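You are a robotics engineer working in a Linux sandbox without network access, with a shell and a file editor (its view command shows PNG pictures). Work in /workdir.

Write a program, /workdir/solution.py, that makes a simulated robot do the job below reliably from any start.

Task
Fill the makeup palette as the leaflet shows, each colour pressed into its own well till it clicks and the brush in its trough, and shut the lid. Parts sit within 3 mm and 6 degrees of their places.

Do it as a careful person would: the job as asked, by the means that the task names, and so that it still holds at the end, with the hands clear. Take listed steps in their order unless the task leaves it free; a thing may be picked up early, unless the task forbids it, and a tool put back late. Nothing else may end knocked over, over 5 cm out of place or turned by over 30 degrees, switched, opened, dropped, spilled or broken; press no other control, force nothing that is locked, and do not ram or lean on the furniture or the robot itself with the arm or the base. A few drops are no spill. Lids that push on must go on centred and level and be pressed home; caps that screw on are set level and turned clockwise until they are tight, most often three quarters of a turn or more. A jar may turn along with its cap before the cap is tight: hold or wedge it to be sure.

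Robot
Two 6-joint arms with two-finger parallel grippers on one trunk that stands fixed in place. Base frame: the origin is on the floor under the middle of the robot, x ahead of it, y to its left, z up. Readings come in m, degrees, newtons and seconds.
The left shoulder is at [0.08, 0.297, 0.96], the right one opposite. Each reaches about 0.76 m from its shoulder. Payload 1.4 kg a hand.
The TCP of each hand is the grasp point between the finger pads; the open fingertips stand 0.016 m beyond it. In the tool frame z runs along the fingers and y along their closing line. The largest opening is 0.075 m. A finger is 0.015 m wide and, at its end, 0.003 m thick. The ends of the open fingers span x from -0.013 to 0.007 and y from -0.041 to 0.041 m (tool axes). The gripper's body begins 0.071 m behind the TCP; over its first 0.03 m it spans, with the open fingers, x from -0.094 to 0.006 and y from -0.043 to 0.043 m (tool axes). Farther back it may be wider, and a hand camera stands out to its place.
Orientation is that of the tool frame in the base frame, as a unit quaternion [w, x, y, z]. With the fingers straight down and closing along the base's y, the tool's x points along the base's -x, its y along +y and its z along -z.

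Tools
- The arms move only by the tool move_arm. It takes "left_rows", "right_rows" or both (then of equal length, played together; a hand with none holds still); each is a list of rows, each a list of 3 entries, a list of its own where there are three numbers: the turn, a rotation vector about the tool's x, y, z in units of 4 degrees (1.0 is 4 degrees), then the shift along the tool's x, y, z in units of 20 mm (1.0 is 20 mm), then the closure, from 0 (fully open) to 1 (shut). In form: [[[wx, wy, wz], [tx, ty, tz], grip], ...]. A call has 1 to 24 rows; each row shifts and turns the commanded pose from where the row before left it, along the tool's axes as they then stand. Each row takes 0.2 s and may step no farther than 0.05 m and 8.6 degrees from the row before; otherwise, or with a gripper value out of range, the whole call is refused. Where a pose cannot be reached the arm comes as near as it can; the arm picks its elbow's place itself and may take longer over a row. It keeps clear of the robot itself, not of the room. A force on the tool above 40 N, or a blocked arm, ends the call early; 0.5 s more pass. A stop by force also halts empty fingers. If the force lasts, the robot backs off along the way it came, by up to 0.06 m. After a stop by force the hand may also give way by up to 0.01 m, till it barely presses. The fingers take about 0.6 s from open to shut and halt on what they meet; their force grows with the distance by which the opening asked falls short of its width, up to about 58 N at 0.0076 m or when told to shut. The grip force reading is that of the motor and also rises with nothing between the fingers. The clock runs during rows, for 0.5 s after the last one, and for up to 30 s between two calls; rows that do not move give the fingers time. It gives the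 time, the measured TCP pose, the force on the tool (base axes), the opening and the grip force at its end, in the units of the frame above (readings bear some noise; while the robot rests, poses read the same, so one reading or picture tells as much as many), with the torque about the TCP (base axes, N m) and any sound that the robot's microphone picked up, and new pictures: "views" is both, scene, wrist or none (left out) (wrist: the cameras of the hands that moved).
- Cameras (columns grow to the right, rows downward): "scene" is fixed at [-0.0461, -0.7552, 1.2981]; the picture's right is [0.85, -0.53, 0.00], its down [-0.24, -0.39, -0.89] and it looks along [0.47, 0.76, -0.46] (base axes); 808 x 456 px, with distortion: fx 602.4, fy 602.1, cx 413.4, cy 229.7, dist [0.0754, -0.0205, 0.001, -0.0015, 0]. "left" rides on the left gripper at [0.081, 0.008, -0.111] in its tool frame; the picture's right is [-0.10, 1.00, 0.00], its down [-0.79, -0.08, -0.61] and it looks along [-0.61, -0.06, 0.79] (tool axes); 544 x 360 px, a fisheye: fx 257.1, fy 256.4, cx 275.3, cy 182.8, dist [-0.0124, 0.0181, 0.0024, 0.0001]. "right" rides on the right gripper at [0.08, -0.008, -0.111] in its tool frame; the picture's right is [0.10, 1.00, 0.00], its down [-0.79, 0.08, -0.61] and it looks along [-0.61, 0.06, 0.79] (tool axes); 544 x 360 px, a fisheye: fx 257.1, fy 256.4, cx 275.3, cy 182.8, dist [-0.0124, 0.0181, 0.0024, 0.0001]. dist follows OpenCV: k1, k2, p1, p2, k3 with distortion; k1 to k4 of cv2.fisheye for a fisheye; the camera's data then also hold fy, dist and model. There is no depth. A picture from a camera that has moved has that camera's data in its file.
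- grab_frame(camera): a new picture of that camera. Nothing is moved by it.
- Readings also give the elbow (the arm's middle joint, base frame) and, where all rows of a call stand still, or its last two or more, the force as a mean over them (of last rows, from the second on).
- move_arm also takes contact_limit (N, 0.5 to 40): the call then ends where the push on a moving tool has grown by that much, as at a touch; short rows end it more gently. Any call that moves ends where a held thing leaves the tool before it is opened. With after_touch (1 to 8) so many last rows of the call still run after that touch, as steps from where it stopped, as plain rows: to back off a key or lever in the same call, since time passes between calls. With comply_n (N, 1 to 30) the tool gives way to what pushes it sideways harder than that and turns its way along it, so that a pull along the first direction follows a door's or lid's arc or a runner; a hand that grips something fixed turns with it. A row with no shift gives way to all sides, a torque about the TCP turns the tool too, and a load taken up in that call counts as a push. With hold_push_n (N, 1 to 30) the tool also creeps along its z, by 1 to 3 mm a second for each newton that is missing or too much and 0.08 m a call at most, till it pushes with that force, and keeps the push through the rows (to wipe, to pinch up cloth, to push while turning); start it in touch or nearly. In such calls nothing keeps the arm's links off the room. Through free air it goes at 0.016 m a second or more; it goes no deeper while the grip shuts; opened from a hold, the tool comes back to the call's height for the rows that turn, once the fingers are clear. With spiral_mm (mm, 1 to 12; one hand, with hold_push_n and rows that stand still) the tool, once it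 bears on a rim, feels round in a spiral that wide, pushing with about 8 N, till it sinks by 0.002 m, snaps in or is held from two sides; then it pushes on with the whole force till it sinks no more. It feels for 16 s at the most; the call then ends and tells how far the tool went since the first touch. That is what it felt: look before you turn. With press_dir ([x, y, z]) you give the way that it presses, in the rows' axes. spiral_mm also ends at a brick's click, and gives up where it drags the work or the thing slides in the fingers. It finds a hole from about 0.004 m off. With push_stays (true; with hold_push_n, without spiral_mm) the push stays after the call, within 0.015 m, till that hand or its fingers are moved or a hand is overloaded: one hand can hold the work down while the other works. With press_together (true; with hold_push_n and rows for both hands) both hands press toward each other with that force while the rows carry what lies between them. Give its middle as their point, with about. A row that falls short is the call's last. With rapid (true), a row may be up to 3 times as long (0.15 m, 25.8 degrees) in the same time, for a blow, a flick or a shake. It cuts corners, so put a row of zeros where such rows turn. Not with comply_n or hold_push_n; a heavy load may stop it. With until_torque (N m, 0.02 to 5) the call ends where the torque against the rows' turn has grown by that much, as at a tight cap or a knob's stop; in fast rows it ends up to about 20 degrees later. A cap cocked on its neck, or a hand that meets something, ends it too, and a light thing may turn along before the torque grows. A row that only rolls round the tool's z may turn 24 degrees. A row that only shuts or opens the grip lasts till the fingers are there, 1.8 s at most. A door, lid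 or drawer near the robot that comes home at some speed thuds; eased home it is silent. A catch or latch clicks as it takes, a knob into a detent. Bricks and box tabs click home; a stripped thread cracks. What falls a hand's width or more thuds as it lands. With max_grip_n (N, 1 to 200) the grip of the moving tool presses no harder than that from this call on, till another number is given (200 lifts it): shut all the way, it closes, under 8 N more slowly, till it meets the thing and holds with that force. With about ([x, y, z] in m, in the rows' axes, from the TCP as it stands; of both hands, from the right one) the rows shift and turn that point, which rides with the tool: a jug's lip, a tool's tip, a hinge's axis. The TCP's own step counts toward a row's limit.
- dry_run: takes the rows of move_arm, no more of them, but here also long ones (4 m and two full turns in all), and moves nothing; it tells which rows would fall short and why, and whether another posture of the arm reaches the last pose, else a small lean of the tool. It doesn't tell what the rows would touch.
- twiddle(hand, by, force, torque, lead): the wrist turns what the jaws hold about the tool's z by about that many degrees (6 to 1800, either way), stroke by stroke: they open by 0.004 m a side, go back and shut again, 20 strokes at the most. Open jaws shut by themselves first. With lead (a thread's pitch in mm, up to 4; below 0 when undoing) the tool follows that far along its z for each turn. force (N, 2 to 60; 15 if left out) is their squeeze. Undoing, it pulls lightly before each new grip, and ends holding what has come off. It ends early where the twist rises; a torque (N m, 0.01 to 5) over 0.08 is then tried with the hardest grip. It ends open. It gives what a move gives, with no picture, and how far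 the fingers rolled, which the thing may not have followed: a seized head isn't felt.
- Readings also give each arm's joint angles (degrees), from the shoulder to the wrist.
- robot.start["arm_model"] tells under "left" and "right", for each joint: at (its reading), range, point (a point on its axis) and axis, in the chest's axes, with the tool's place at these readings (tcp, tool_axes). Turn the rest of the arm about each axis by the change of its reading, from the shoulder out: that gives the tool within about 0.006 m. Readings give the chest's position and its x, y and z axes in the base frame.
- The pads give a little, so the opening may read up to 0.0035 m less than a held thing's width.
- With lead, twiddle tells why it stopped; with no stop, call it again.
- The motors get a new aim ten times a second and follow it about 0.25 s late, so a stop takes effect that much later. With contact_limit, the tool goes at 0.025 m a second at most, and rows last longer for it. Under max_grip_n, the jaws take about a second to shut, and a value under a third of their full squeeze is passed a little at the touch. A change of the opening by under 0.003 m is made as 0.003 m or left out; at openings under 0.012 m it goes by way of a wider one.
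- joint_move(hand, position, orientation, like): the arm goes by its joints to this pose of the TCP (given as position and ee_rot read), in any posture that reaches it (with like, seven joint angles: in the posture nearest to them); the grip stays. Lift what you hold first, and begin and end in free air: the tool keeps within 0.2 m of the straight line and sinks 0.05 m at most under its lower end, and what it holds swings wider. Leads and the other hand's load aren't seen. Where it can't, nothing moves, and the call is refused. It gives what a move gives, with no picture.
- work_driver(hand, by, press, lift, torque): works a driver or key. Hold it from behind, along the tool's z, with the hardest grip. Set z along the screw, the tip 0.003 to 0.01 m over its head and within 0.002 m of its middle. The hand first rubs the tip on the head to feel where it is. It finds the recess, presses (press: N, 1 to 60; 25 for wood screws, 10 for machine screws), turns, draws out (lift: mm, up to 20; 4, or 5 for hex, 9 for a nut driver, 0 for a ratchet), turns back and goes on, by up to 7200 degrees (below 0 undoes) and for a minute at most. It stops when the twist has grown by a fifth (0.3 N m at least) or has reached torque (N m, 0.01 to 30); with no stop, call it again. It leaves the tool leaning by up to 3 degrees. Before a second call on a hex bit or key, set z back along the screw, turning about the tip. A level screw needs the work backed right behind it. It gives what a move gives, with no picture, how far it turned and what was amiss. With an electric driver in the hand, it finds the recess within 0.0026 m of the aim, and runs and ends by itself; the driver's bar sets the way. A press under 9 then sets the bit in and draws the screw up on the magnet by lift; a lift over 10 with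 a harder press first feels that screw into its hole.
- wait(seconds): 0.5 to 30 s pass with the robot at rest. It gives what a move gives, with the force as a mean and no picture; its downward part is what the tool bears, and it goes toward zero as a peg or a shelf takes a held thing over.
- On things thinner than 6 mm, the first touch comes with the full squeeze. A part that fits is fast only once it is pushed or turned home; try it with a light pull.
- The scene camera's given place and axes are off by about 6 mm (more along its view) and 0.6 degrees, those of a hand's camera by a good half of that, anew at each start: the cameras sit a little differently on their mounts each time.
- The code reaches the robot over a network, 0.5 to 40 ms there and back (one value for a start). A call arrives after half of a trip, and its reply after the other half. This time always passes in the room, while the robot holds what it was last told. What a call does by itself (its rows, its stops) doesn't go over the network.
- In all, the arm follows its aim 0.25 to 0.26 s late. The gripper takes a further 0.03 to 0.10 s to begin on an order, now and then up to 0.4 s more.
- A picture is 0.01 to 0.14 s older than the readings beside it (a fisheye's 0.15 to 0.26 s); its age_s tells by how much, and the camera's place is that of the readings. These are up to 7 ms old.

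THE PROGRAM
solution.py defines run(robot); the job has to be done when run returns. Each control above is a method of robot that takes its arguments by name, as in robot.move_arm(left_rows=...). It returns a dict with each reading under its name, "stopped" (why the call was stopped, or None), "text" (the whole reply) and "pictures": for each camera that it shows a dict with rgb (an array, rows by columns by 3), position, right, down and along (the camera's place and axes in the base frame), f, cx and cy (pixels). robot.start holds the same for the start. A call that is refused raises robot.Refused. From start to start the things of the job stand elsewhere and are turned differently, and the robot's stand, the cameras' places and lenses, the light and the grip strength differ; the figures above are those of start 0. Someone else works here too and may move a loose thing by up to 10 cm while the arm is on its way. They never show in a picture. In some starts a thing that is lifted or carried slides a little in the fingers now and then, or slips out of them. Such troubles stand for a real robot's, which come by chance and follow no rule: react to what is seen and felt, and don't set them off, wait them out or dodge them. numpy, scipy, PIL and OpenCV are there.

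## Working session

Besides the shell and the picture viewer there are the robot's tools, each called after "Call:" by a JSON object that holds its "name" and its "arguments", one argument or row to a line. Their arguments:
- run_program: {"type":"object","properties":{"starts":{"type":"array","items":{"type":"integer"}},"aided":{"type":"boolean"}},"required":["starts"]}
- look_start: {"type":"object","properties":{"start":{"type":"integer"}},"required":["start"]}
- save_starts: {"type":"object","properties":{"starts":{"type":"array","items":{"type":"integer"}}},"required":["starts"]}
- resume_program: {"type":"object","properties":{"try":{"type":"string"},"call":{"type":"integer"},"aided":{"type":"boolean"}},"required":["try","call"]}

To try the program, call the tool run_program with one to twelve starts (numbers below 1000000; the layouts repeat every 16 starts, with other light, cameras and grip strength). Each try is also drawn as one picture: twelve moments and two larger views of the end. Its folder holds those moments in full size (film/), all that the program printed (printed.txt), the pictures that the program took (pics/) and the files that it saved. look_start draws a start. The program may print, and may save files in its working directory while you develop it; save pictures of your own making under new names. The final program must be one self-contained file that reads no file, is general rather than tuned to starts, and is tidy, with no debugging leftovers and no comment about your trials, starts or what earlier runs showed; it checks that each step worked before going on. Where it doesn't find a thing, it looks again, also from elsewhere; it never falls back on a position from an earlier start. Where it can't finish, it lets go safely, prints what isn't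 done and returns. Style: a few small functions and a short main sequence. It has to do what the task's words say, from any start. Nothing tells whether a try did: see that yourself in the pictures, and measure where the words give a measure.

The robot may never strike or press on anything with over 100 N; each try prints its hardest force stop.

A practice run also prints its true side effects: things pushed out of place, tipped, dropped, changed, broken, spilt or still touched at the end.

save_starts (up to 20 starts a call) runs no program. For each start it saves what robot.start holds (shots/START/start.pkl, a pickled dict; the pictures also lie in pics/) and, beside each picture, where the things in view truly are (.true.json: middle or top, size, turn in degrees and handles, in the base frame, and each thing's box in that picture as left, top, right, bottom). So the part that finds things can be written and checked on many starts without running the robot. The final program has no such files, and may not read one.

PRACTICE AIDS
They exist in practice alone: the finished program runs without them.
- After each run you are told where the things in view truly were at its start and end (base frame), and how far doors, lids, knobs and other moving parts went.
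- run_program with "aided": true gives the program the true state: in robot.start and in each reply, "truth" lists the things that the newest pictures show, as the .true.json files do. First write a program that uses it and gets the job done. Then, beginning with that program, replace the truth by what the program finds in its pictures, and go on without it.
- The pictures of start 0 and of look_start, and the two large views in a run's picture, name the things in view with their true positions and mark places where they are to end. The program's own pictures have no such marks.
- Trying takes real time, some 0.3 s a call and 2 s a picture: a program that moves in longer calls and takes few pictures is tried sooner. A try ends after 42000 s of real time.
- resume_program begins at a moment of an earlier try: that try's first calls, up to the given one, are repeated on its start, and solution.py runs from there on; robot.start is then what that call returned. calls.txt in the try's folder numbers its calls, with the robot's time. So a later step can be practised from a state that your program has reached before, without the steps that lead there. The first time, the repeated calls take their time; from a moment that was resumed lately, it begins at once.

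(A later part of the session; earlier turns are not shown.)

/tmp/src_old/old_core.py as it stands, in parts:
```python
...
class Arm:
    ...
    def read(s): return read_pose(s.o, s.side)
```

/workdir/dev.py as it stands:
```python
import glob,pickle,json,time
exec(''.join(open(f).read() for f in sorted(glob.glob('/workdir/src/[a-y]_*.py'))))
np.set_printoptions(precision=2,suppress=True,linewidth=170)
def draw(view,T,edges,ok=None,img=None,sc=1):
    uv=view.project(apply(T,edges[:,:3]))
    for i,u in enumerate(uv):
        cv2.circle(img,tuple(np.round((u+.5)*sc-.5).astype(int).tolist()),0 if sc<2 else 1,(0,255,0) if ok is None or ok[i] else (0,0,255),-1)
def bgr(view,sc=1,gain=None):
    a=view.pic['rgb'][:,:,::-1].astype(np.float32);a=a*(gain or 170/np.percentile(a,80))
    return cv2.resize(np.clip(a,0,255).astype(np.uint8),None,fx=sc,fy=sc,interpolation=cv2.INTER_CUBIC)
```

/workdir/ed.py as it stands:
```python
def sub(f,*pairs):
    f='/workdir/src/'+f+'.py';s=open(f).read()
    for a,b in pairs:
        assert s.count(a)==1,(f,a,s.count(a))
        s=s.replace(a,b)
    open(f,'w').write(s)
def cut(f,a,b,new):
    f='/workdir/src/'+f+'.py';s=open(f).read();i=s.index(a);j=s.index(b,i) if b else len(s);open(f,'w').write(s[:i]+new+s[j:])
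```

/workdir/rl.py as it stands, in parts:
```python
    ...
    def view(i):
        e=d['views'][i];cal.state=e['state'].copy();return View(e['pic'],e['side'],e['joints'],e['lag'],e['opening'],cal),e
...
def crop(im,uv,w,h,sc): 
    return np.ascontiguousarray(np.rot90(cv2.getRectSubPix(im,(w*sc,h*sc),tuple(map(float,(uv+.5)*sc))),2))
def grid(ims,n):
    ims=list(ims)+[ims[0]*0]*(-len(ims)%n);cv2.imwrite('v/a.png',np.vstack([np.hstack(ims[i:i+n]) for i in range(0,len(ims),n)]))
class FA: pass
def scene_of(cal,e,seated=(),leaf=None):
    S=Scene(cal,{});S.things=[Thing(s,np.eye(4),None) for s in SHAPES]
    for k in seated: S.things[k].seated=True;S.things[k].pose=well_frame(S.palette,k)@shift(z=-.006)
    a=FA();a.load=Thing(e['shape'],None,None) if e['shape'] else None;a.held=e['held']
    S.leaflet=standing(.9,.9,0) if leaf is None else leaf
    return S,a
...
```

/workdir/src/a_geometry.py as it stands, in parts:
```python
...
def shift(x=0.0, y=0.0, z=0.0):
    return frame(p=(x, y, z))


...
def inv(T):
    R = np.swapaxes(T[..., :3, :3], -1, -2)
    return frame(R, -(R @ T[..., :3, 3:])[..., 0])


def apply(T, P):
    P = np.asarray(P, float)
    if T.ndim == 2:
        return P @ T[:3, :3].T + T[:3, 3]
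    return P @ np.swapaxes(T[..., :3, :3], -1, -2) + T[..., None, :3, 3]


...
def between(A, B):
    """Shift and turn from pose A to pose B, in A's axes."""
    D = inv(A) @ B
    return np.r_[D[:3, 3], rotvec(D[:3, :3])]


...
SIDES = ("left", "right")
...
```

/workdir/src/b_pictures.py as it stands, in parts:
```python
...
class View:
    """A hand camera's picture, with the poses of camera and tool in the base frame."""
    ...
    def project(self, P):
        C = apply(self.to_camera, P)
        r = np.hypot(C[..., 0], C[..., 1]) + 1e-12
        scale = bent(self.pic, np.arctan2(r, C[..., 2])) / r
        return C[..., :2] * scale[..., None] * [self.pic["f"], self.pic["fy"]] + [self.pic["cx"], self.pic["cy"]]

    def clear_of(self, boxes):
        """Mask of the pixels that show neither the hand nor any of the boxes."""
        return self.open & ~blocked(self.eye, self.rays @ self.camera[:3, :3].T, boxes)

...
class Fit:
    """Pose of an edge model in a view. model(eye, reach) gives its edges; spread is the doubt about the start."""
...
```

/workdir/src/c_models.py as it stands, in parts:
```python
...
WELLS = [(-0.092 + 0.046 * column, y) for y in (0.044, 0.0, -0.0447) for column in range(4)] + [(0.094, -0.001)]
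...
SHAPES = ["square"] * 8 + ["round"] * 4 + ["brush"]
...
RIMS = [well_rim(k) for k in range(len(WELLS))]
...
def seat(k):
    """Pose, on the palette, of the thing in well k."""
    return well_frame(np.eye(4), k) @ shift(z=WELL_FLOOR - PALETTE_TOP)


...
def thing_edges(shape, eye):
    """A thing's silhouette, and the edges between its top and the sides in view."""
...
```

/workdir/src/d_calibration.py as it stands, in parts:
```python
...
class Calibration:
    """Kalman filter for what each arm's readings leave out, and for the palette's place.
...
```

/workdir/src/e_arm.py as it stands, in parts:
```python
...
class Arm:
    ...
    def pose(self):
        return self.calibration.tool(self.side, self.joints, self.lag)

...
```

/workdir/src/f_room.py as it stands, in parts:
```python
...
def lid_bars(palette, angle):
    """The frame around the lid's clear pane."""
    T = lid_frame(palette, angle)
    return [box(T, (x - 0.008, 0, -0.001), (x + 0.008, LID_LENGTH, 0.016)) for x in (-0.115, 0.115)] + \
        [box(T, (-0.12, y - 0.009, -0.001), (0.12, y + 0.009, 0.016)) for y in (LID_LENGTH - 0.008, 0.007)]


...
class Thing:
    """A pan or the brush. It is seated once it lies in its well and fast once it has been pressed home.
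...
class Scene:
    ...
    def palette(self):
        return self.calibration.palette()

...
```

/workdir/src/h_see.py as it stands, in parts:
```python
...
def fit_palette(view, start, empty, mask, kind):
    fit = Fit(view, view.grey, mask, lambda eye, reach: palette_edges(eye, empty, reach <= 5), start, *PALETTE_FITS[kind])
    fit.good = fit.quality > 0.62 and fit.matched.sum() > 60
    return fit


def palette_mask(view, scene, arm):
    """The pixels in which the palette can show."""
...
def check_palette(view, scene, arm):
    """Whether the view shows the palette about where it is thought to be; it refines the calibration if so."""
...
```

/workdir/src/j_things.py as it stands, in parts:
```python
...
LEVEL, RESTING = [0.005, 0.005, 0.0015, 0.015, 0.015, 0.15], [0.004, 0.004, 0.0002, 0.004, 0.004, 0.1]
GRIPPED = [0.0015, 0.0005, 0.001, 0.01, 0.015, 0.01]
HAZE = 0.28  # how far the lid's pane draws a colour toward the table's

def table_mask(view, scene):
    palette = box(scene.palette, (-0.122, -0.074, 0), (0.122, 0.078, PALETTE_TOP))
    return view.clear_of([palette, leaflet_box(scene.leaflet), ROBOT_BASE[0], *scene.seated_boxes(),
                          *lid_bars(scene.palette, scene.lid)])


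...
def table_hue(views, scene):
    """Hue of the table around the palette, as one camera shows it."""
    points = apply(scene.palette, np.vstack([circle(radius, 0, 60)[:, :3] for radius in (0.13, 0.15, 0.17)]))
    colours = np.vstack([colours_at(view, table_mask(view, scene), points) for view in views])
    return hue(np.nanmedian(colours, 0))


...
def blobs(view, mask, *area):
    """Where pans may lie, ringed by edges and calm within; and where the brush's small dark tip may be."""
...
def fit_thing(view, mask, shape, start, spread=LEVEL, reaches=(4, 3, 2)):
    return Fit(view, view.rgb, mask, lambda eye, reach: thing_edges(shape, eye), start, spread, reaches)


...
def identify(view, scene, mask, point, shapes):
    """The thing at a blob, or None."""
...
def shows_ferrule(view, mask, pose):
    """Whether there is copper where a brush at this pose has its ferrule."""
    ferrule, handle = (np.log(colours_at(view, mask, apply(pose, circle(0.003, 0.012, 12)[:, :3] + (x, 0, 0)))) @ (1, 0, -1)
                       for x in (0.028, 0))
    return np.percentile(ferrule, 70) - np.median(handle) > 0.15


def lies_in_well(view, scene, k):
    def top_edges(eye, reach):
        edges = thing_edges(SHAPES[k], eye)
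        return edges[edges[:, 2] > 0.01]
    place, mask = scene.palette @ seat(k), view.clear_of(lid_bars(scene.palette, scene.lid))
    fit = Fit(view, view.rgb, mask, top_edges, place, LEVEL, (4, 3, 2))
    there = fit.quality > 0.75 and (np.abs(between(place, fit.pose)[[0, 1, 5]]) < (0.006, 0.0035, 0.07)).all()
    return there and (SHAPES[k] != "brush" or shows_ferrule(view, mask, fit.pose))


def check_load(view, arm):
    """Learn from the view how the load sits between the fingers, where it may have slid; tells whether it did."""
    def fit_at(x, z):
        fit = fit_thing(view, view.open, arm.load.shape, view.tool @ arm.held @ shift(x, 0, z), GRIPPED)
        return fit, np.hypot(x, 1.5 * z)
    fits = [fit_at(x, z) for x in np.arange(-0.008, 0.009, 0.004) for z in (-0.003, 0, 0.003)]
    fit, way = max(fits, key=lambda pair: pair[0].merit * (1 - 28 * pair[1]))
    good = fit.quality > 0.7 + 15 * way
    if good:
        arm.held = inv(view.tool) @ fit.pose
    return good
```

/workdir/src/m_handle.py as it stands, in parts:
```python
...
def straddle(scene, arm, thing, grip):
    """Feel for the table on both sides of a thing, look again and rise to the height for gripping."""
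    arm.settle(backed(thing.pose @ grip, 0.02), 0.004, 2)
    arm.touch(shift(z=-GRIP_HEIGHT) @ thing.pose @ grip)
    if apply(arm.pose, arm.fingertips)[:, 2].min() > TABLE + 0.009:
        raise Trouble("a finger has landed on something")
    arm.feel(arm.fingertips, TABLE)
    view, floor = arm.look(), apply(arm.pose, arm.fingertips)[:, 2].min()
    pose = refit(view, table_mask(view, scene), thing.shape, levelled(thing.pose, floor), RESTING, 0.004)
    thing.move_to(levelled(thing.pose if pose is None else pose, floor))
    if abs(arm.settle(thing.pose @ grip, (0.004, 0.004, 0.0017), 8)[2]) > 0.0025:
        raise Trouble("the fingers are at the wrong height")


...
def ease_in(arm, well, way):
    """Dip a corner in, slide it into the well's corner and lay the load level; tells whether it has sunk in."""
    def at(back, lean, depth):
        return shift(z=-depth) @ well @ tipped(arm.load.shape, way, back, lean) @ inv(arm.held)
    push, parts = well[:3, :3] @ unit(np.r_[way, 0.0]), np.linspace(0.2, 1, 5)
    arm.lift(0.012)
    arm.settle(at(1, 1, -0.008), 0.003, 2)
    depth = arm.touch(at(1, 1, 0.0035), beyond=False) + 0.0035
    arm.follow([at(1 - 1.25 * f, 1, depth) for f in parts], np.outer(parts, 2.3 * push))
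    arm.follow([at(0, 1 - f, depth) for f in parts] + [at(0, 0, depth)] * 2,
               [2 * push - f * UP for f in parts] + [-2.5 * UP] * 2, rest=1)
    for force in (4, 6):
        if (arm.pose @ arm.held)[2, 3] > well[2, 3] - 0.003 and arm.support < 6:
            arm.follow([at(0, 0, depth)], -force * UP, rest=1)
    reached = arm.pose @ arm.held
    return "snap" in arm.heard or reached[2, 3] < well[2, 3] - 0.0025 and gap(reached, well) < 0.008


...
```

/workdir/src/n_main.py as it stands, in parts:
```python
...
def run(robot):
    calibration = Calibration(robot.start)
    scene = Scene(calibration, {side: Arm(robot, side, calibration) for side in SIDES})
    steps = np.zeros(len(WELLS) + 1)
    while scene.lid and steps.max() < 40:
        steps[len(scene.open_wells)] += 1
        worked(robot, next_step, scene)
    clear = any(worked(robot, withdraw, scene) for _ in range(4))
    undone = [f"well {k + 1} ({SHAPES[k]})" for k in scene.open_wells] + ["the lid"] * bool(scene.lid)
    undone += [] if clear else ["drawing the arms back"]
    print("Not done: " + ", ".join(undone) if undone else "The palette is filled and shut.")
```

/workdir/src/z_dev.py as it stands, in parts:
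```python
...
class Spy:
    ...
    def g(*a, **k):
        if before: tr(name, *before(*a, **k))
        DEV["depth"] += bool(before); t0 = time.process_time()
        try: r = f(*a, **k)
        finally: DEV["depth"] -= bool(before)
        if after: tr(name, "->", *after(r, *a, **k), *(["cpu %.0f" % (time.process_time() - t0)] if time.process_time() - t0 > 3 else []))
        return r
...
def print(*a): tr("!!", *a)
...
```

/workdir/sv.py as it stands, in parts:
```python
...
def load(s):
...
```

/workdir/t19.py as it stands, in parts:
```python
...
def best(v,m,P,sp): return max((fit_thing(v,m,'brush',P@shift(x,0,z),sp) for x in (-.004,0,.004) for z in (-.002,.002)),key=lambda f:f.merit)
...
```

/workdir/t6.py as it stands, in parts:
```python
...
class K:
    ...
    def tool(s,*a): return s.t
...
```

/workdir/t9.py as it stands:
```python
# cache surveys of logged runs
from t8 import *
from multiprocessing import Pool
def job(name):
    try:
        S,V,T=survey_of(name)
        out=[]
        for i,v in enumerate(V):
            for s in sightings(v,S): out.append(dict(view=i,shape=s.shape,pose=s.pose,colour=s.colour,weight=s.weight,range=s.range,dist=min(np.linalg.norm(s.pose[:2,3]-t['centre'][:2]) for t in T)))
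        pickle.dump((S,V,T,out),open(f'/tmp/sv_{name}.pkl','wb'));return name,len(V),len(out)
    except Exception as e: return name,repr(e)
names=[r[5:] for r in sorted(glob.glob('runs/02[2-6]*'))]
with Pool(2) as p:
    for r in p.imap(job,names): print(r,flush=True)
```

```bash
cd /workdir; export OMP_NUM_THREADS=1 OPENBLAS_NUM_THREADS=1; sed -n 1,52p src/h_see.py; cat > t21.py <<'E'
from rl import *
B=pickle.load(open('/tmp/brush.pkl','rb'));ims=[];R=[]
def top_edges(eye,reach):
    e=thing_edges('brush',eye);e[:,2]=e[:,2].clip(.006);return e
for kind,name,i,l,start,e in B:
    if kind!='well': continue
    cal=Calibration(start);cal.state=e['state'].copy();v=View(e['pic'],e['side'],e['joints'],e['lag'],e['opening'],cal)
    S,a=scene_of(cal,e,range(13))
    a.calibration=cal;a.side=e['side'];ok=check_palette(v,S,a)
    pf=fit_palette(v,S.palette,S.empty,palette_mask(v,S,a),'close')
    place,mask=pf.pose@seat(12),v.clear_of(lid_bars(S.palette,S.lid))
    F=[Fit(v,v.rgb,mask,top_edges,place@shift(x),[0.002,0.001,0.001,0.01,0.015,0.015],(4,3,2)) for x in np.arange(-.016,.017,.004)]
    f=max(F,key=lambda f:f.merit);d=between(place,f.pose)*[1000,1000,1000,57,57,57];eye=apply(inv(place),v.eye)
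    alt=max([g.merit for g in F if abs(between(f.pose,g.pose)[0])>.003])/f.merit
    odd=abs(d[0])>2.4 or f.quality<.72 or abs(d[1])>1.5
    if odd: print(len(ims),name[:3],name[9:],i,int(ok),int(pf.good),np.round(d,1),'q%.2f s%.2f alt%.2f'%(f.quality,f.seen.mean(),alt),np.round(eye*100).astype(int),int(shows_ferrule(v,mask,f.pose)))
    else: R.append(np.r_[d,f.quality,alt])
    if odd:
        im=bgr(v,3);draw(v,f.pose,f.edges,f.matched,im,3);draw(v,pf.pose,RIMS[12],np.zeros(99),im,3);ims.append(crop(im,v.project(apply(place,(0,0,.013))),160,160,3))
R=np.array(R);print(len(R),R.mean(0),R.std(0),R.min(0),R.max(0),sep='\n')
grid(ims[:12],4)
E
python t21.py
```

```text
# ---------------------------------------------------------------- finding the palette

class Map:
    """A view redrawn as the level plane at height z: rows run along x, columns along y."""

    def __init__(self, view, z, step, mask, low=(0.12, -0.56), high=(0.86, 0.56)):
        x, y = np.meshgrid(np.arange(low[0], high[0], step), np.arange(low[1], high[1], step), indexing="ij")
        self.points, self.step = np.stack([x, y, np.full_like(x, z)], -1), step
        uv = view.project(self.points)
        self.valid = within(mask, uv) & (unit(self.points - view.eye)[..., 2] < -0.25)
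        self.rgb = sample(view.rgb, uv)

    def local(self, radius, yaw):
        """Coordinates, in a frame turned by yaw, of the cells of a kernel."""
        n = int(radius / self.step) + 1
        x, y = np.mgrid[-n:n + 1, -n:n + 1] * self.step
        return x * np.cos(yaw) + y * np.sin(yaw), y * np.cos(yaw) - x * np.sin(yaw)


def correlate(image, kernel):
    return cv2.filter2D(image.astype(np.float32), -1, kernel.astype(np.float32), borderType=cv2.BORDER_CONSTANT)


def see_fingers(view, calibration):
    fit = Fit(view, view.grey, view.lens, lambda eye, reach: finger_edges(view.opening), view.tool,
              [0.004] * 3 + [0.006] * 3, (12, 8, 5, 3, 2))
    if fit.quality > 0.6:
        calibration.see_fingers(fit)
    view.place(calibration)


PALETTE_FITS = {"close": ([0.003] * 3 + [0.008, 0.008, 0.015], (5, 3, 2)),
                "level": ([0.015, 0.015, 0.003, 0.008, 0.008, 0.06], (16, 12, 8, 5, 3, 3, 2)),
                "wide": ([0.02] * 3 + [0.06] * 3, (16, 12, 8, 5, 3, 3, 2))}


def fit_palette(view, start, empty, mask, kind):
    fit = Fit(view, view.grey, mask, lambda eye, reach: palette_edges(eye, empty, reach <= 5), start, *PALETTE_FITS[kind])
    fit.good = fit.quality > 0.62 and fit.matched.sum() > 60
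    return fit


def palette_mask(view, scene, arm):
    """The pixels in which the palette can show."""
    boxes = lid_bars(scene.palette, scene.lid)[:3] + ROBOT_BASE[:1]
    if arm.load:
        hx, hy = np.add(HALF[arm.load.shape], 0.003)
        boxes.append(box(view.tool @ arm.held, (-hx, -hy, -0.002), (hx, hy, HEIGHT + 0.002)))
    return view.clear_of(boxes)


def check_palette(view, scene, arm):
0 023 35 55 1 1 [-0.4 -2.   0.6  0.3  1.   0.7] q0.87 s1.00 alt0.77 [  7 -11  22] 1
1 023 53 98 1 1 [-2.5  0.7  1.   0.1 -1.   0.2] q0.79 s1.00 alt0.81 [-11  15  20] 1
2 026 54 62 1 1 [ 1.7 -1.6  1.4 -0.1 -2.1 -1. ] q0.81 s1.00 alt0.98 [-13  -7  20] 1
3 026 57 57 1 1 [ 1.4 -2.1 -2.   0.5  0.2  1.1] q0.91 s1.00 alt0.73 [ -5 -11  19] 1
4 026 58 79 1 1 [-0.3 -2.3  0.  -0.1  1.1  0.3] q0.84 s1.00 alt0.76 [  9 -11  21] 1
5 026 61 75 1 1 [ 1.1 -2.3  0.8 -0.2  0.7  0.5] q0.97 s1.00 alt0.72 [ 3 -9 22] 1
6 026 62 71 1 1 [-1.1 -2.3  0.4  0.1 -0.6  0.2] q0.86 s1.00 alt0.72 [ -2 -13  19] 1
7 026 63 62 1 1 [-0.9 -2.2  0.7  0.  -0.6 -0.7] q0.96 s1.00 alt0.70 [-2 -8 20] 1
8 027 59 65 1 1 [-1.4  1.8  2.1  0.1  0.3 -0. ] q0.86 s1.00 alt0.84 [-3 12 20] 1
9 027 60 104 1 1 [-2.9 -1.9  1.  -0.  -1.5 -1.8] q0.78 s1.00 alt0.82 [-10  -9  21] 1
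10 027 66 64 1 1 [-2.8  1.1  2.1  0.3 -1.6  0.9] q0.69 s1.00 alt0.96 [-8 10 19] 1
11 028 65 58 1 1 [-1.4 -1.8 -0.7  0.  -0.6 -0.5] q0.88 s1.00 alt0.80 [-10 -14  20] 1
12 028 69 114 1 1 [-2.9  0.7  0.7  0.2 -1.1 -0. ] q0.94 s1.00 alt0.84 [-14  12  19] 1
13 028 77 73 1 1 [-2.7 -0.4  0.4  0.5 -0.7  0.2] q1.00 s1.00 alt0.71 [-12  -3  20] 1
14 028 81 58 1 1 [ 0.2 -2.2 -0.8  0.3 -0.6 -0.1] q0.97 s1.00 alt0.69 [ -7 -10  19] 1
15 029 70 60 1 1 [-1.6 -2.6  2.6 -0.1 -2.  -1.7] q0.81 s1.00 alt0.78 [-11 -10  19] 1
16 030 73 58 0 0 [-11.5  -0.8   1.5   0.2   0.6   0. ] q0.59 s1.00 alt0.76 [  1 -12  18] 0
17 030 73 59 1 1 [-1.1 -2.3 -1.   0.   0.5 -0.4] q0.93 s1.00 alt0.74 [ -2 -14  18] 1
18 030 75 60 1 1 [ 0.7 -2.6  0.9  0.1  0.2 -0.1] q0.78 s1.00 alt0.74 [  2 -12  19] 1
19 030 78 80 1 1 [-0.7 -2.4  0.6 -0.  -0.1 -0.1] q0.93 s1.00 alt0.71 [ -2 -11  21] 1
20 031 69 132 1 1 [-3.5  0.8  0.8  0.2 -1.3  0. ] q1.00 s1.00 alt0.86 [-17  13  22] 1
21 031 79 69 1 1 [ 0.8 -2.   0.6 -0.1 -0.6  0. ] q1.00 s1.00 alt0.69 [-4 -8 22] 1
22 032 117 127 1 1 [ 1.5  2.6  1.1  0.1 -0.7  1.1] q0.93 s1.00 alt0.81 [-8 16 18] 1
23 032 133 123 1 1 [ 0.7  1.9  1.4 -0.  -0.5  0.8] q0.86 s1.00 alt0.78 [-5 18 19] 1
24 032 149 104 1 1 [-4.1 -0.2  1.3 -0.4 -0.7 -0.1] q0.96 s1.00 alt0.92 [-24   4  21] 1
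25 033 208 56 1 1 [-3.2  0.2  0.9 -0.4 -1.5 -0.4] q0.92 s1.00 alt0.98 [-16   4  20] 1
26 033 209 58 1 1 [-2.7 -1.8  0.6  0.1 -1.6 -0.6] q0.90 s1.00 alt0.90 [-15  -6  19] 1
27 033 211 54 1 1 [-0.9 -1.9  0.4 -0.3  0.2  0.2] q0.94 s1.00 alt0.72 [ -3 -10  22] 1
28 033 212 64 1 1 [-2.7 -1.7  0.7 -0.  -1.8 -0.2] q0.86 s1.00 alt0.87 [-15  -7  19] 1
29 033 213 90 1 1 [-3.2 -0.1  0.8 -0.5 -1.5  0. ] q0.86 s1.00 alt0.92 [-18   4  19] 1
30 033 214 60 1 1 [-2.3  0.4  1.   0.4 -0.9 -0.8] q0.69 s1.00 alt0.86 [-14  11  19] 1
31 033 215 81 1 1 [ 1.1  1.9  1.5  0.3 -0.8  0.8] q0.90 s1.00 alt0.84 [-10  12  21] 1
32 034 216 61 1 1 [ 2.9 -2.  -0.5  0.1 -0.3 -0.2] q0.99 s1.00 alt0.78 [ -5 -12  20] 1
33 034 217 55 1 1 [ 0.1 -2.8  0.3  0.3 -0.9 -1.4] q0.62 s1.00 alt0.82 [-8 -9 20] 1
34 034 218 64 1 1 [-1.3 -1.7  0.6  0.2 -0.1 -0. ] q0.88 s1.00 alt0.79 [ -1 -11  21] 1
35 034 219 60 1 1 [-0.3 -1.7  1.5  0.5  0.6 -0.1] q0.86 s1.00 alt0.72 [ 3 -6 23] 1
36 034 220 75 1 1 [ 4.4  0.2 -2.2  0.2  0.   0. ] q0.82 s1.00 alt0.95 [-15  -7  20] 1
37 034 221 57 1 1 [-0.4 -2.4 -0.5  0.2  0.9  0.9] q0.88 s1.00 alt0.81 [  6 -14  19] 1
38 034 223 69 1 1 [-13.2  -0.6   2.4   0.2   1.    1.1] q0.86 s1.00 alt0.71 [-1 -5 24] 1
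39 034 223 70 1 1 [-14.2  -0.9   2.2  -0.1   0.2   0.2] q0.92 s1.00 alt0.75 [-9 -7 20] 1
17
[-0.56  0.13  0.7   0.05 -0.59 -0.18  0.87  0.8 ]
[0.86 1.   0.78 0.29 0.91 0.4  0.07 0.07]
[-2.   -1.46 -1.75 -0.48 -1.86 -0.92  0.75  0.71]
[1.38 1.44 1.74 0.62 0.93 0.66 0.99 0.97]
```

View /workdir/v/a.png

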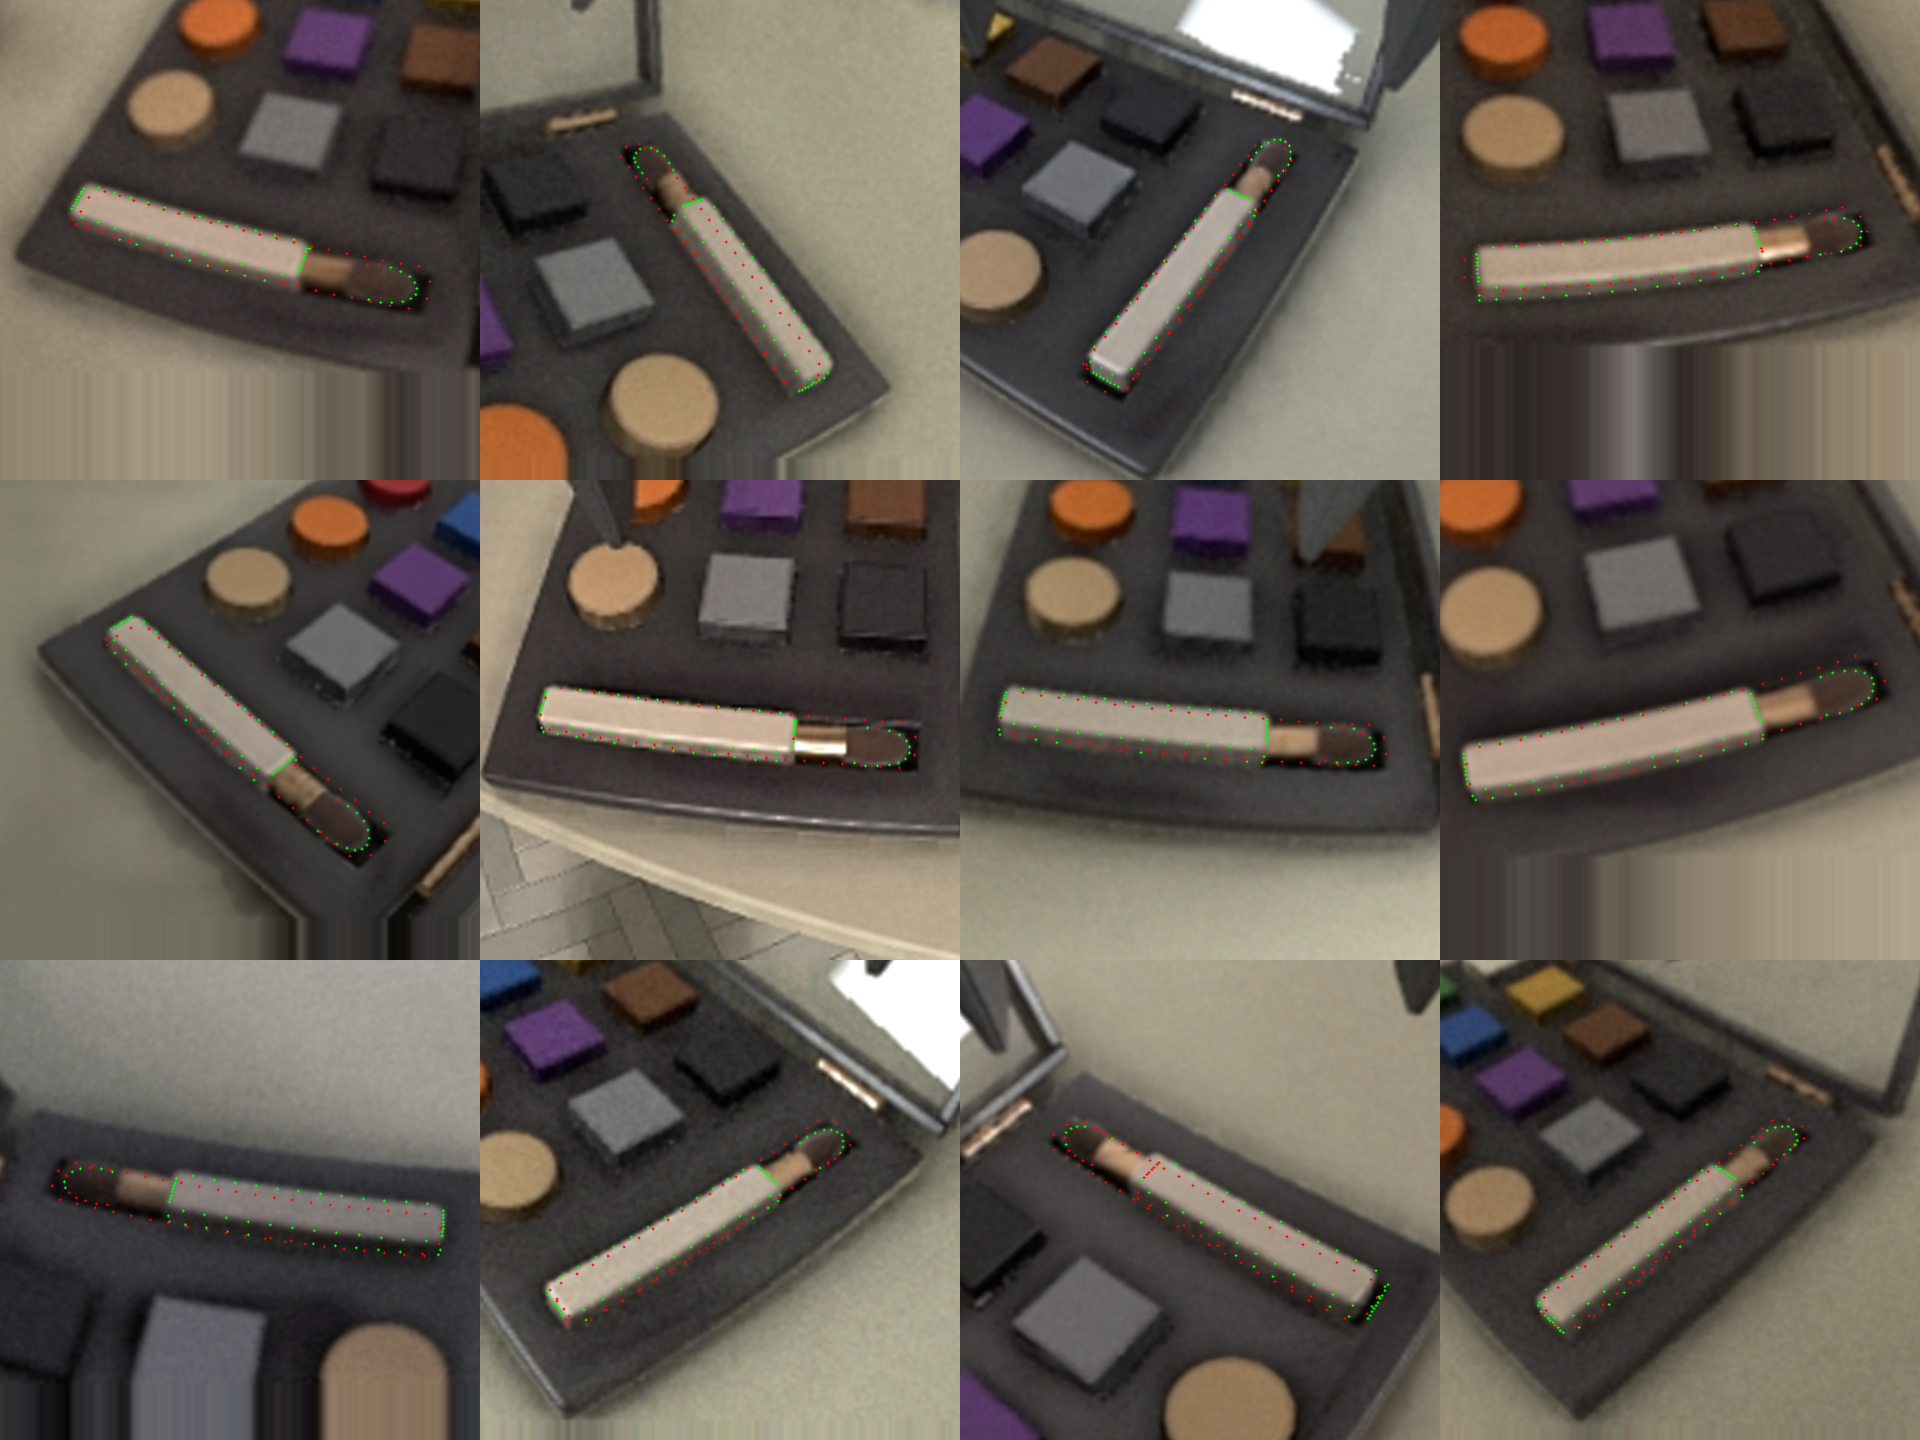

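```bash
cd /workdir; export OMP_NUM_THREADS=1 OPENBLAS_NUM_THREADS=1; cat > t21.py <<'E'
from rl import *
B=pickle.load(open('/tmp/brush.pkl','rb'));ims=[];R=[]
def top_edges(eye,reach):
    e=thing_edges('brush',eye);return e[e[:,2]>.001]
for kind,name,i,l,start,e in B:
    if kind!='well': continue
    cal=Calibration(start);cal.state=e['state'].copy();v=View(e['pic'],e['side'],e['joints'],e['lag'],e['opening'],cal)
    S,a=scene_of(cal,e,range(13))
    a.calibration=cal;a.side=e['side'];ok=check_palette(v,S,a)
    pf=fit_palette(v,S.palette,S.empty,palette_mask(v,S,a),'close');row=[]
    for P in (pf.pose,S.palette):
        place,mask=P@seat(12),v.clear_of(lid_bars(S.palette,S.lid))
        F=[Fit(v,v.rgb,mask,top_edges,place@shift(x),[0.003,0.002,0.0001,0.001,0.001,0.03],(4,3,2)) for x in np.arange(-.016,.017,.004)]
        f=max(F,key=lambda f:f.merit);d=between(place,f.pose)*[1000,1000,1000,57,57,57];eye=apply(inv(place),v.eye)
        alt=max([g.merit for g in F if abs(between(f.pose,g.pose)[0])>.003])/f.merit
        row+=[*d[[0,1,5]],f.quality,alt]
    odd=abs(row[0])>2.5 or row[3]<.76 or abs(row[1])>2.2 or abs(row[5])>2.5
    if odd: print(name[:3],name[9:],i,int(ok),int(pf.good),np.array(row),np.round(eye*100).astype(int),int(shows_ferrule(v,mask,f.pose)))
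    if pf.good and name[9:] not in('223','40'): R.append(np.r_[row,eye[:2]/eye[2]])
R=np.array(R);print(len(R),R.mean(0),R.std(0),R.min(0),R.max(0),sep='\n');print(np.polyfit(R[:,-2],R[:,0],1),np.polyfit(R[:,-1],R[:,1],1))
E
python t21.py
```

```text
023 40 57 0 0 [-1.36  0.01 -0.91  0.87  0.81 -7.   -1.21 -0.58  0.88  0.79] [-11  15  21] 1
023 55 73 1 1 [ 3.47 -0.85 -0.51  0.98  0.79  3.23 -0.85 -0.5   0.98  0.79] [-11  -5  19] 1
026 54 62 1 1 [ 3.21 -1.11 -0.31  0.87  0.81  3.16 -1.11 -0.32  0.87  0.82] [-13  -7  20] 1
026 57 57 1 1 [ 1.   -3.48  0.74  0.82  0.87 -1.18 -2.7  -0.19  0.9   0.84] [ -6 -11  19] 1
028 81 58 1 1 [-0.12 -2.67  0.25  0.94  0.75 -0.05 -2.59  0.23  0.94  0.77] [ -7 -10  19] 1
030 73 58 0 0 [-12.45   0.64   0.38   0.51   0.68   1.22  -1.12  -1.86   0.53   0.94] [  2 -13  19] 0
030 73 59 1 1 [-1.09 -2.75 -0.43  0.89  0.78 -1.02 -2.53 -0.49  0.89  0.75] [ -2 -14  18] 1
031 69 132 1 1 [-2.63 -0.03 -0.66  1.    0.73 -2.62  0.   -0.66  1.    0.74] [-17  13  22] 1
034 216 61 1 1 [ 2.79 -2.15  0.11  0.98  0.74  2.82 -2.05  0.1   0.98  0.73] [ -5 -12  20] 1
034 217 55 1 1 [-0.02 -4.14 -1.39  0.67  0.6   0.39 -4.05  0.71  0.77  0.92] [-8 -9 21] 1
034 221 57 1 1 [-0.33 -2.61  0.32  0.89  0.78 -0.48 -2.48  0.29  0.89  0.78] [  6 -14  19] 1
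034 223 69 1 1 [-12.87  -0.11   0.98   0.72   0.83 -12.82  -0.07   1.02   0.74   0.78] [-1 -5 24] 1
034 223 70 1 1 [-12.75   0.1    0.16   0.96   0.8  -12.59   0.15   0.17   0.94   0.82] [-9 -7 20] 1
53
[-0.32 -0.97 -0.13  0.92  0.76 -0.36 -0.92 -0.09  0.92  0.77 -0.33 -0.02]
[1.51 1.11 0.53 0.06 0.08 1.48 1.05 0.5  0.05 0.07 0.38 0.54]
[-2.63 -4.14 -1.46  0.67  0.6  -2.62 -4.05 -1.45  0.77  0.64 -1.13 -0.76]
[3.47 1.03 0.88 1.   0.94 3.23 1.09 0.8  1.   0.94 0.68 0.96]
[ 0.44 -0.18] [ 1.75 -0.93]
```

```bash
cd /workdir; export OMP_NUM_THREADS=1 OPENBLAS_NUM_THREADS=1; cat > /tmp/e.py <<'E'
from ed import *
sub('j_things',('''GRIPPED = [0.0015, 0.0005, 0.001, 0.01, 0.015, 0.01]
''','''GRIPPED, SEATED = [0.0015, 0.0005, 0.001, 0.01, 0.015, 0.01], [0.003, 0.002, 0.0001, 0.001, 0.001, 0.03]
LEEWAY = {"square": 1, "round": 1, "brush": 2}  # a brush's place along its length is the least sure
'''))
cut('j_things','def lies_in_well',None,'''def lies_in_well(view, scene, k):
    def upper_edges(eye, reach):
        edges = thing_edges(SHAPES[k], eye)
        return edges[edges[:, 2] > (0 if brush else 0.01)]
    brush = SHAPES[k] == "brush"
    place, mask = scene.palette @ seat(k), view.clear_of(lid_bars(scene.palette, scene.lid))
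    fit = max((Fit(view, view.rgb, mask, upper_edges, place @ shift(x), SEATED, (4, 3, 2))
               for x in (np.arange(-0.016, 0.017, 0.004) if brush else [0])), key=lambda fit: fit.merit)
    there = fit.quality > 0.75 and (np.abs(between(place, fit.pose)[[0, 1, 5]]) < (0.004, 0.0035, 0.05)).all()
    return there and (not brush or shows_ferrule(view, mask, fit.pose))


def check_load(view, arm):
    """Learn from the view how the load sits between the fingers, where it may have slid; tells whether it did."""
    def fit_at(x, z):
        fit = fit_thing(view, view.open, arm.load.shape, view.tool @ arm.held @ shift(x, 0, z), GRIPPED)
        return fit, np.hypot(x, 1.5 * z) / leeway
    leeway = LEEWAY[arm.load.shape]
    fits = [fit_at(x, z) for x in 0.004 * np.arange(-2 * leeway, 2 * leeway + 1) for z in (-0.003, 0, 0.003)]
    fit, way = max(fits, key=lambda pair: pair[0].merit * (1 - 28 * pair[1]))
    good = fit.quality > 0.7 + 15 * way
    if good:
        arm.held = inv(view.tool) @ fit.pose
    return good
''')
sub('m_handle',('RESTING, 0.004)','RESTING,\n                 0.004 * LEEWAY[thing.shape])'),
('''    for force in (4, 6):
        if (arm.pose @ arm.held)[2, 3] > well[2, 3] - 0.003 and arm.support < 6:''','''    sunk = well[2, 3] - (0.0036 if arm.load.shape == "brush" else 0.0025)
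    for force in (4, 6):
        if (arm.pose @ arm.held)[2, 3] > sunk - 0.0005 and arm.support < 6:'''),
('reached[2, 3] < well[2, 3] - 0.0025 and','reached[2, 3] < sunk and'))
sub('n_main',('''    steps = np.zeros(len(WELLS) + 1)
    while scene.lid and steps.max() < 40:
        steps[len(scene.open_wells)] += 1
''','''    steps_left = [8] + [40] * len(WELLS)  # by the number of open wells
    while scene.lid and min(steps_left):
        steps_left[len(scene.open_wells)] -= 1
'''))
E
python /tmp/e.py; cat > t22.py <<'E'
from rl import *
B=pickle.load(open('/tmp/brush.pkl','rb'));F=iter(pickle.load(open('/tmp/brushfits.pkl','rb')));ims=[];n=0
for kind,name,i,l,start,e in B:
    cal=Calibration(start);cal.state=e['state'].copy();v=View(e['pic'],e['side'],e['joints'],e['lag'],e['opening'],cal)
    if kind=='hand':
        fits=next(F);best=max(fits,key=lambda f:f[2]);fa=FA();fa.load=Thing('brush',None,None);fa.held=e['held'];g=check_load(v,fa);d=between(best[4],v.tool@fa.held)[[0,2]]*1000;n+=1
        if (abs(d[0])>2.5 or not g) and name!='030_start79': print('hand',name,i,g,d,'q%.2f'%best[3],'bristles' if apply(inv(best[4]),v.eye)[0]>0 else '')
    else:
        S,a=scene_of(cal,e,range(13));a.calibration=cal;a.side=e['side'];ok=check_palette(v,S,a)
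        if not lies_in_well(v,S,12): print('well',name,i,ok)
        r=[lies_in_well(v,S,k) for k in range(12)];ims.append(r)
print(n,np.mean(ims,0))
E
python t22.py; ls /tmp/sv_0* | wc -l
```

```text
well 023_start40 57 False
hand 028_start74 64 True [-2.67 -3.15] q0.92 bristles
hand 029_start67 51 False [-1.79  0.77] q0.71 bristles
hand 030_start69 113 False [7.97 2.26] q0.75 bristles
hand 030_start73 54 False [ 1.48 -2.6 ] q0.76 bristles
well 030_start73 58 False
well 030_start79 98 True
hand 031_start69 92 True [3.61 0.91] q0.85 bristles
hand 031_start69 120 False [1.12 4.4 ] q0.77 bristles
hand 031_start69 131 True [-2.81  3.08] q0.92 
hand 031_start95 94 True [-3.13  5.48] q0.78 
hand 032_start133 116 True [4.63 1.35] q0.71 bristles
hand 033_start213 86 True [4.44 1.89] q0.90 bristles
well 034_start217 55 True
hand 034_start218 60 False [-12.62   2.3 ] q0.79 
hand 034_start219 59 True [ 5.73 -3.86] q0.82 
well 034_start223 69 True
well 034_start223 70 True
130 [0.6  0.79 0.88 0.61 0.56 0.7  0.84 0.98 0.61 0.67 0.81 0.96]
26
```

```bash
cd /workdir; export OMP_NUM_THREADS=1 OPENBLAS_NUM_THREADS=1; cat > t23.py <<'E'
from rl import *
B=pickle.load(open('/tmp/brush.pkl','rb'));R=[]
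for kind,name,i,l,start,e in B:
    if kind=='hand': continue
    cal=Calibration(start);cal.state=e['state'].copy();v=View(e['pic'],e['side'],e['joints'],e['lag'],e['opening'],cal)
    S,a=scene_of(cal,e,range(13));a.calibration=cal;a.side=e['side'];ok=check_palette(v,S,a);mask=v.clear_of(lid_bars(S.palette,S.lid))
    for k in range(12):
        def top(eye,r):
            x=thing_edges(SHAPES[k],eye);return x[x[:,2]>.01]
        place=S.palette@seat(k);row=[k]
        for sp in (LEVEL,SEATED):
            f=Fit(v,v.rgb,mask,top,place,sp,(4,3,2));row+=[f.quality,*np.abs(between(place,f.pose)[[0,1,5]])]
        if f.seen.mean()>.9 and np.linalg.norm(v.eye-place[:3,3])<.27: R.append(row)
R=np.array(R);print(len(R))
for nm,o,th in (('old',1,(.006,.0035,.07)),('new',5,(.004,.0035,.05))):
    g=(R[:,o]>.75)&(R[:,o+1:o+4]<th).all(1);print(nm,g.mean(),[round(g[R[:,0]==k].mean(),2) for k in range(12)],(R[:,o]>.75).mean())
E
python t23.py; time python t3.py | cut -c1-150
```

```text
158
old 0.879746835443038 [np.float64(1.0), np.float64(1.0), np.float64(1.0), np.float64(0.74), np.float64(1.0), np.float64(1.0), np.float64(1.0), np.float64(0.98), np.float64(1.0), np.float64(1.0), np.float64(0.9), np.float64(0.78)] 0.9367088607594937
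new 0.9367088607594937 [np.float64(1.0), np.float64(1.0), np.float64(1.0), np.float64(0.74), np.float64(1.0), np.float64(1.0), np.float64(1.0), np.float64(0.98), np.float64(1.0), np.float64(1.0), np.float64(1.0), np.float64(0.98)] 0.9367088607594937
022_start17 16 13 true min [0.79 1.36 2.09 2.27] false max [0.11] (True, '0.09') brrrrssssssss
022_start19 10 13 true min [0.71 1.29 1.29 2.64] false max [0.24 0.15 0.13] (True, '0.10') brrrrssssssss
022_start21 13 13 true min [1.18 1.19 1.27 1.52] false max [0.44 0.27 0.2 ] (True, '0.06') brrrrssssssss
022_start22 11 13 true min [1.38 1.45 1.79 1.82] false max [0.1  0.08 0.  ] (True, '0.03') brrrrssssssss
022_start23 11 13 true min [1.01 1.2  1.39 2.06] false max [0.11 0.03 0.02] (True, '0.04') brrrrssssssss
022_start24 10 13 true min [0.6  1.06 1.76 1.95] false max [0.13 0.12 0.09] (True, '0.03') brrrrssssssss
023_start33 16 13 true min [0.83 1.03 1.13 1.92] false max [] (True, '0.09') brrrrssssssss
023_start35 12 13 true min [1.04 1.17 1.21 1.88] false max [0.05 0.03] (True, '0.16') brrrrssssssss
023_start38 11 13 true min [1.09 1.61 1.85 1.93] false max [] (True, '0.04') brrrrssssssss
023_start40 10 13 true min [0.52 1.03 1.72 1.98] false max [0.16 0.12 0.08] (True, '0.04') brrrrssssssss
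023_start53 10 13 true min [0.99 1.14 1.49 1.49] false max [0.05] (True, '0.03') brrrrssssssss
023_start55 12 13 true min [0.89 0.96 1.64 1.88] false max [0.27 0.13 0.06] (True, '0.04') brrrrssssssss
024_start32 11 13 true min [1.09 1.46 1.77 2.06] false max [0.12 0.03] (True, '0.05') brrrrssssssss
024_start34 10 13 true min [1.47 1.55 1.85 2.41] false max [0.15 0.01] (True, '0.04') brrrrssssssss
024_start36 14 13 true min [0.37 1.14 1.81 1.94] false max [0.09] (True, '0.11') brrrrssssssss
025_start48 10 13 true min [0.79 1.04 1.49 1.63] false max [0.17 0.14 0.05] (True, '0.06') brrrrssssssss
025_start50 10 13 true min [1.44 1.54 1.88 2.44] false max [0.2  0.13] (True, '0.04') brrrrssssssss
025_start52 11 13 true min [0.33 0.98 1.76 1.83] false max [0.12 0.07] (True, '0.04') brrrrssssssss
026_start54 11 13 true min [1.61 1.62 2.13 2.16] false max [0.04 0.04] (True, '0.03') brrrrssssssss
026_start57 12 13 true min [0.55 1.25 1.87 2.32] false max [0.1] (True, '0.14') brrrrssssssss
026_start58 12 13 true min [0.68 1.26 1.74 1.9 ] false max [] (True, '0.04') brrrrssssssss
026_start59 14 13 true min [0.98 1.18 2.28 2.57] false max [0.3  0.12 0.  ] (True, '0.23') brrrrssssssss
026_start60 16 13 true min [0.22 0.5  1.55 2.89] false max [0.23 0.11 0.11] False brrrrrsssssss
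026_start61 11 13 true min [1.27 1.43 1.57 1.73] false max [0.21 0.17 0.07] (True, '0.03') brrrrssssssss
026_start62 12 13 true min [0.42 1.71 2.07 2.18] false max [0.22 0.1 ] (True, '0.06') brrrrssssssss
026_start63 10 13 true min [0.67 1.09 1.53 1.79] false max [0.1  0.02] (True, '0.10') brrrrssssssss
real	2m39.788s
user	5m8.557s
sys	0m6.574s
```

```bash
cd /workdir; export OMP_NUM_THREADS=1 OPENBLAS_NUM_THREADS=1; cat > t24.py <<'E'
# brush sightings: old vs new model
from t8 import *
import dev
from multiprocessing import Pool
old={};exec(''.join(open(f).read() for f in sorted(glob.glob('old/src_034/[a-c]_*.py'))),old);new=dev.thing_edges
def job(f):
    S,V,T,out=pickle.load(open(f,'rb'));S.table_hue={side:table_hue([v for v in V if v.side==side],S) for side in SIDES}
    c=np.array([t for t in T if 'brush' in t['name']][0]['centre']);row=f[8:-4]
    P=[(v,table_mask(v,S)) for v in V];P=[(v,m,blobs(v,m,c[:2]-.09,c[:2]+.09)[1]) for v,m in P]
    for e in (old['thing_edges'],new):
        dev.thing_edges=e;found=[]
        for v,m,pts in P:
            for p in pts:
                t=identify(v,S,m,p,('brush',)) if np.linalg.norm(p-c)<.06 else None
                if t and np.linalg.norm(t.pose[:2,3]-c[:2])<.03: found.append(t);break
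        row+=' | n%d w%.2f'%(len(found),sum(t.weight for t in found))
    return row
with Pool(2) as p:
    for r in p.imap(job,sorted(glob.glob('/tmp/sv_0*.pkl'))): print(r,flush=True)
E
time python t24.py
```

```text
022_start17 | n6 w1.35 | n5 w1.17
022_start19 | n2 w0.67 | n2 w0.71
022_start21 | n5 w1.02 | n5 w1.27
022_start22 | n7 w1.89 | n7 w2.02
022_start23 | n4 w1.00 | n4 w1.31
022_start24 | n3 w0.71 | n3 w0.66
023_start33 | n5 w0.73 | n5 w0.78
023_start35 | n3 w0.84 | n3 w1.22
023_start38 | n6 w2.14 | n6 w2.20
023_start40 | n3 w0.79 | n3 w0.48
023_start53 | n5 w0.89 | n5 w1.14
023_start55 | n3 w0.60 | n3 w0.89
024_start32 | n7 w1.53 | n7 w2.15
024_start34 | n6 w1.55 | n6 w1.81
024_start36 | n3 w0.41 | n3 w0.37
025_start48 | n5 w1.13 | n5 w1.44
025_start50 | n7 w1.78 | n7 w2.21
025_start52 | n3 w0.32 | n3 w0.33
026_start54 | n6 w1.88 | n6 w2.36
026_start57 | n2 w0.38 | n3 w0.56
026_start58 | n4 w0.67 | n4 w1.23
026_start59 | n6 w0.48 | n6 w0.59
026_start60 | n3 w1.26 | n3 w1.55
026_start61 | n4 w1.22 | n4 w1.25
026_start62 | n4 w0.36 | n4 w0.43
026_start63 | n7 w1.20 | n7 w1.66
real	1m4.064s
user	1m50.738s
sys	0m14.645s
```

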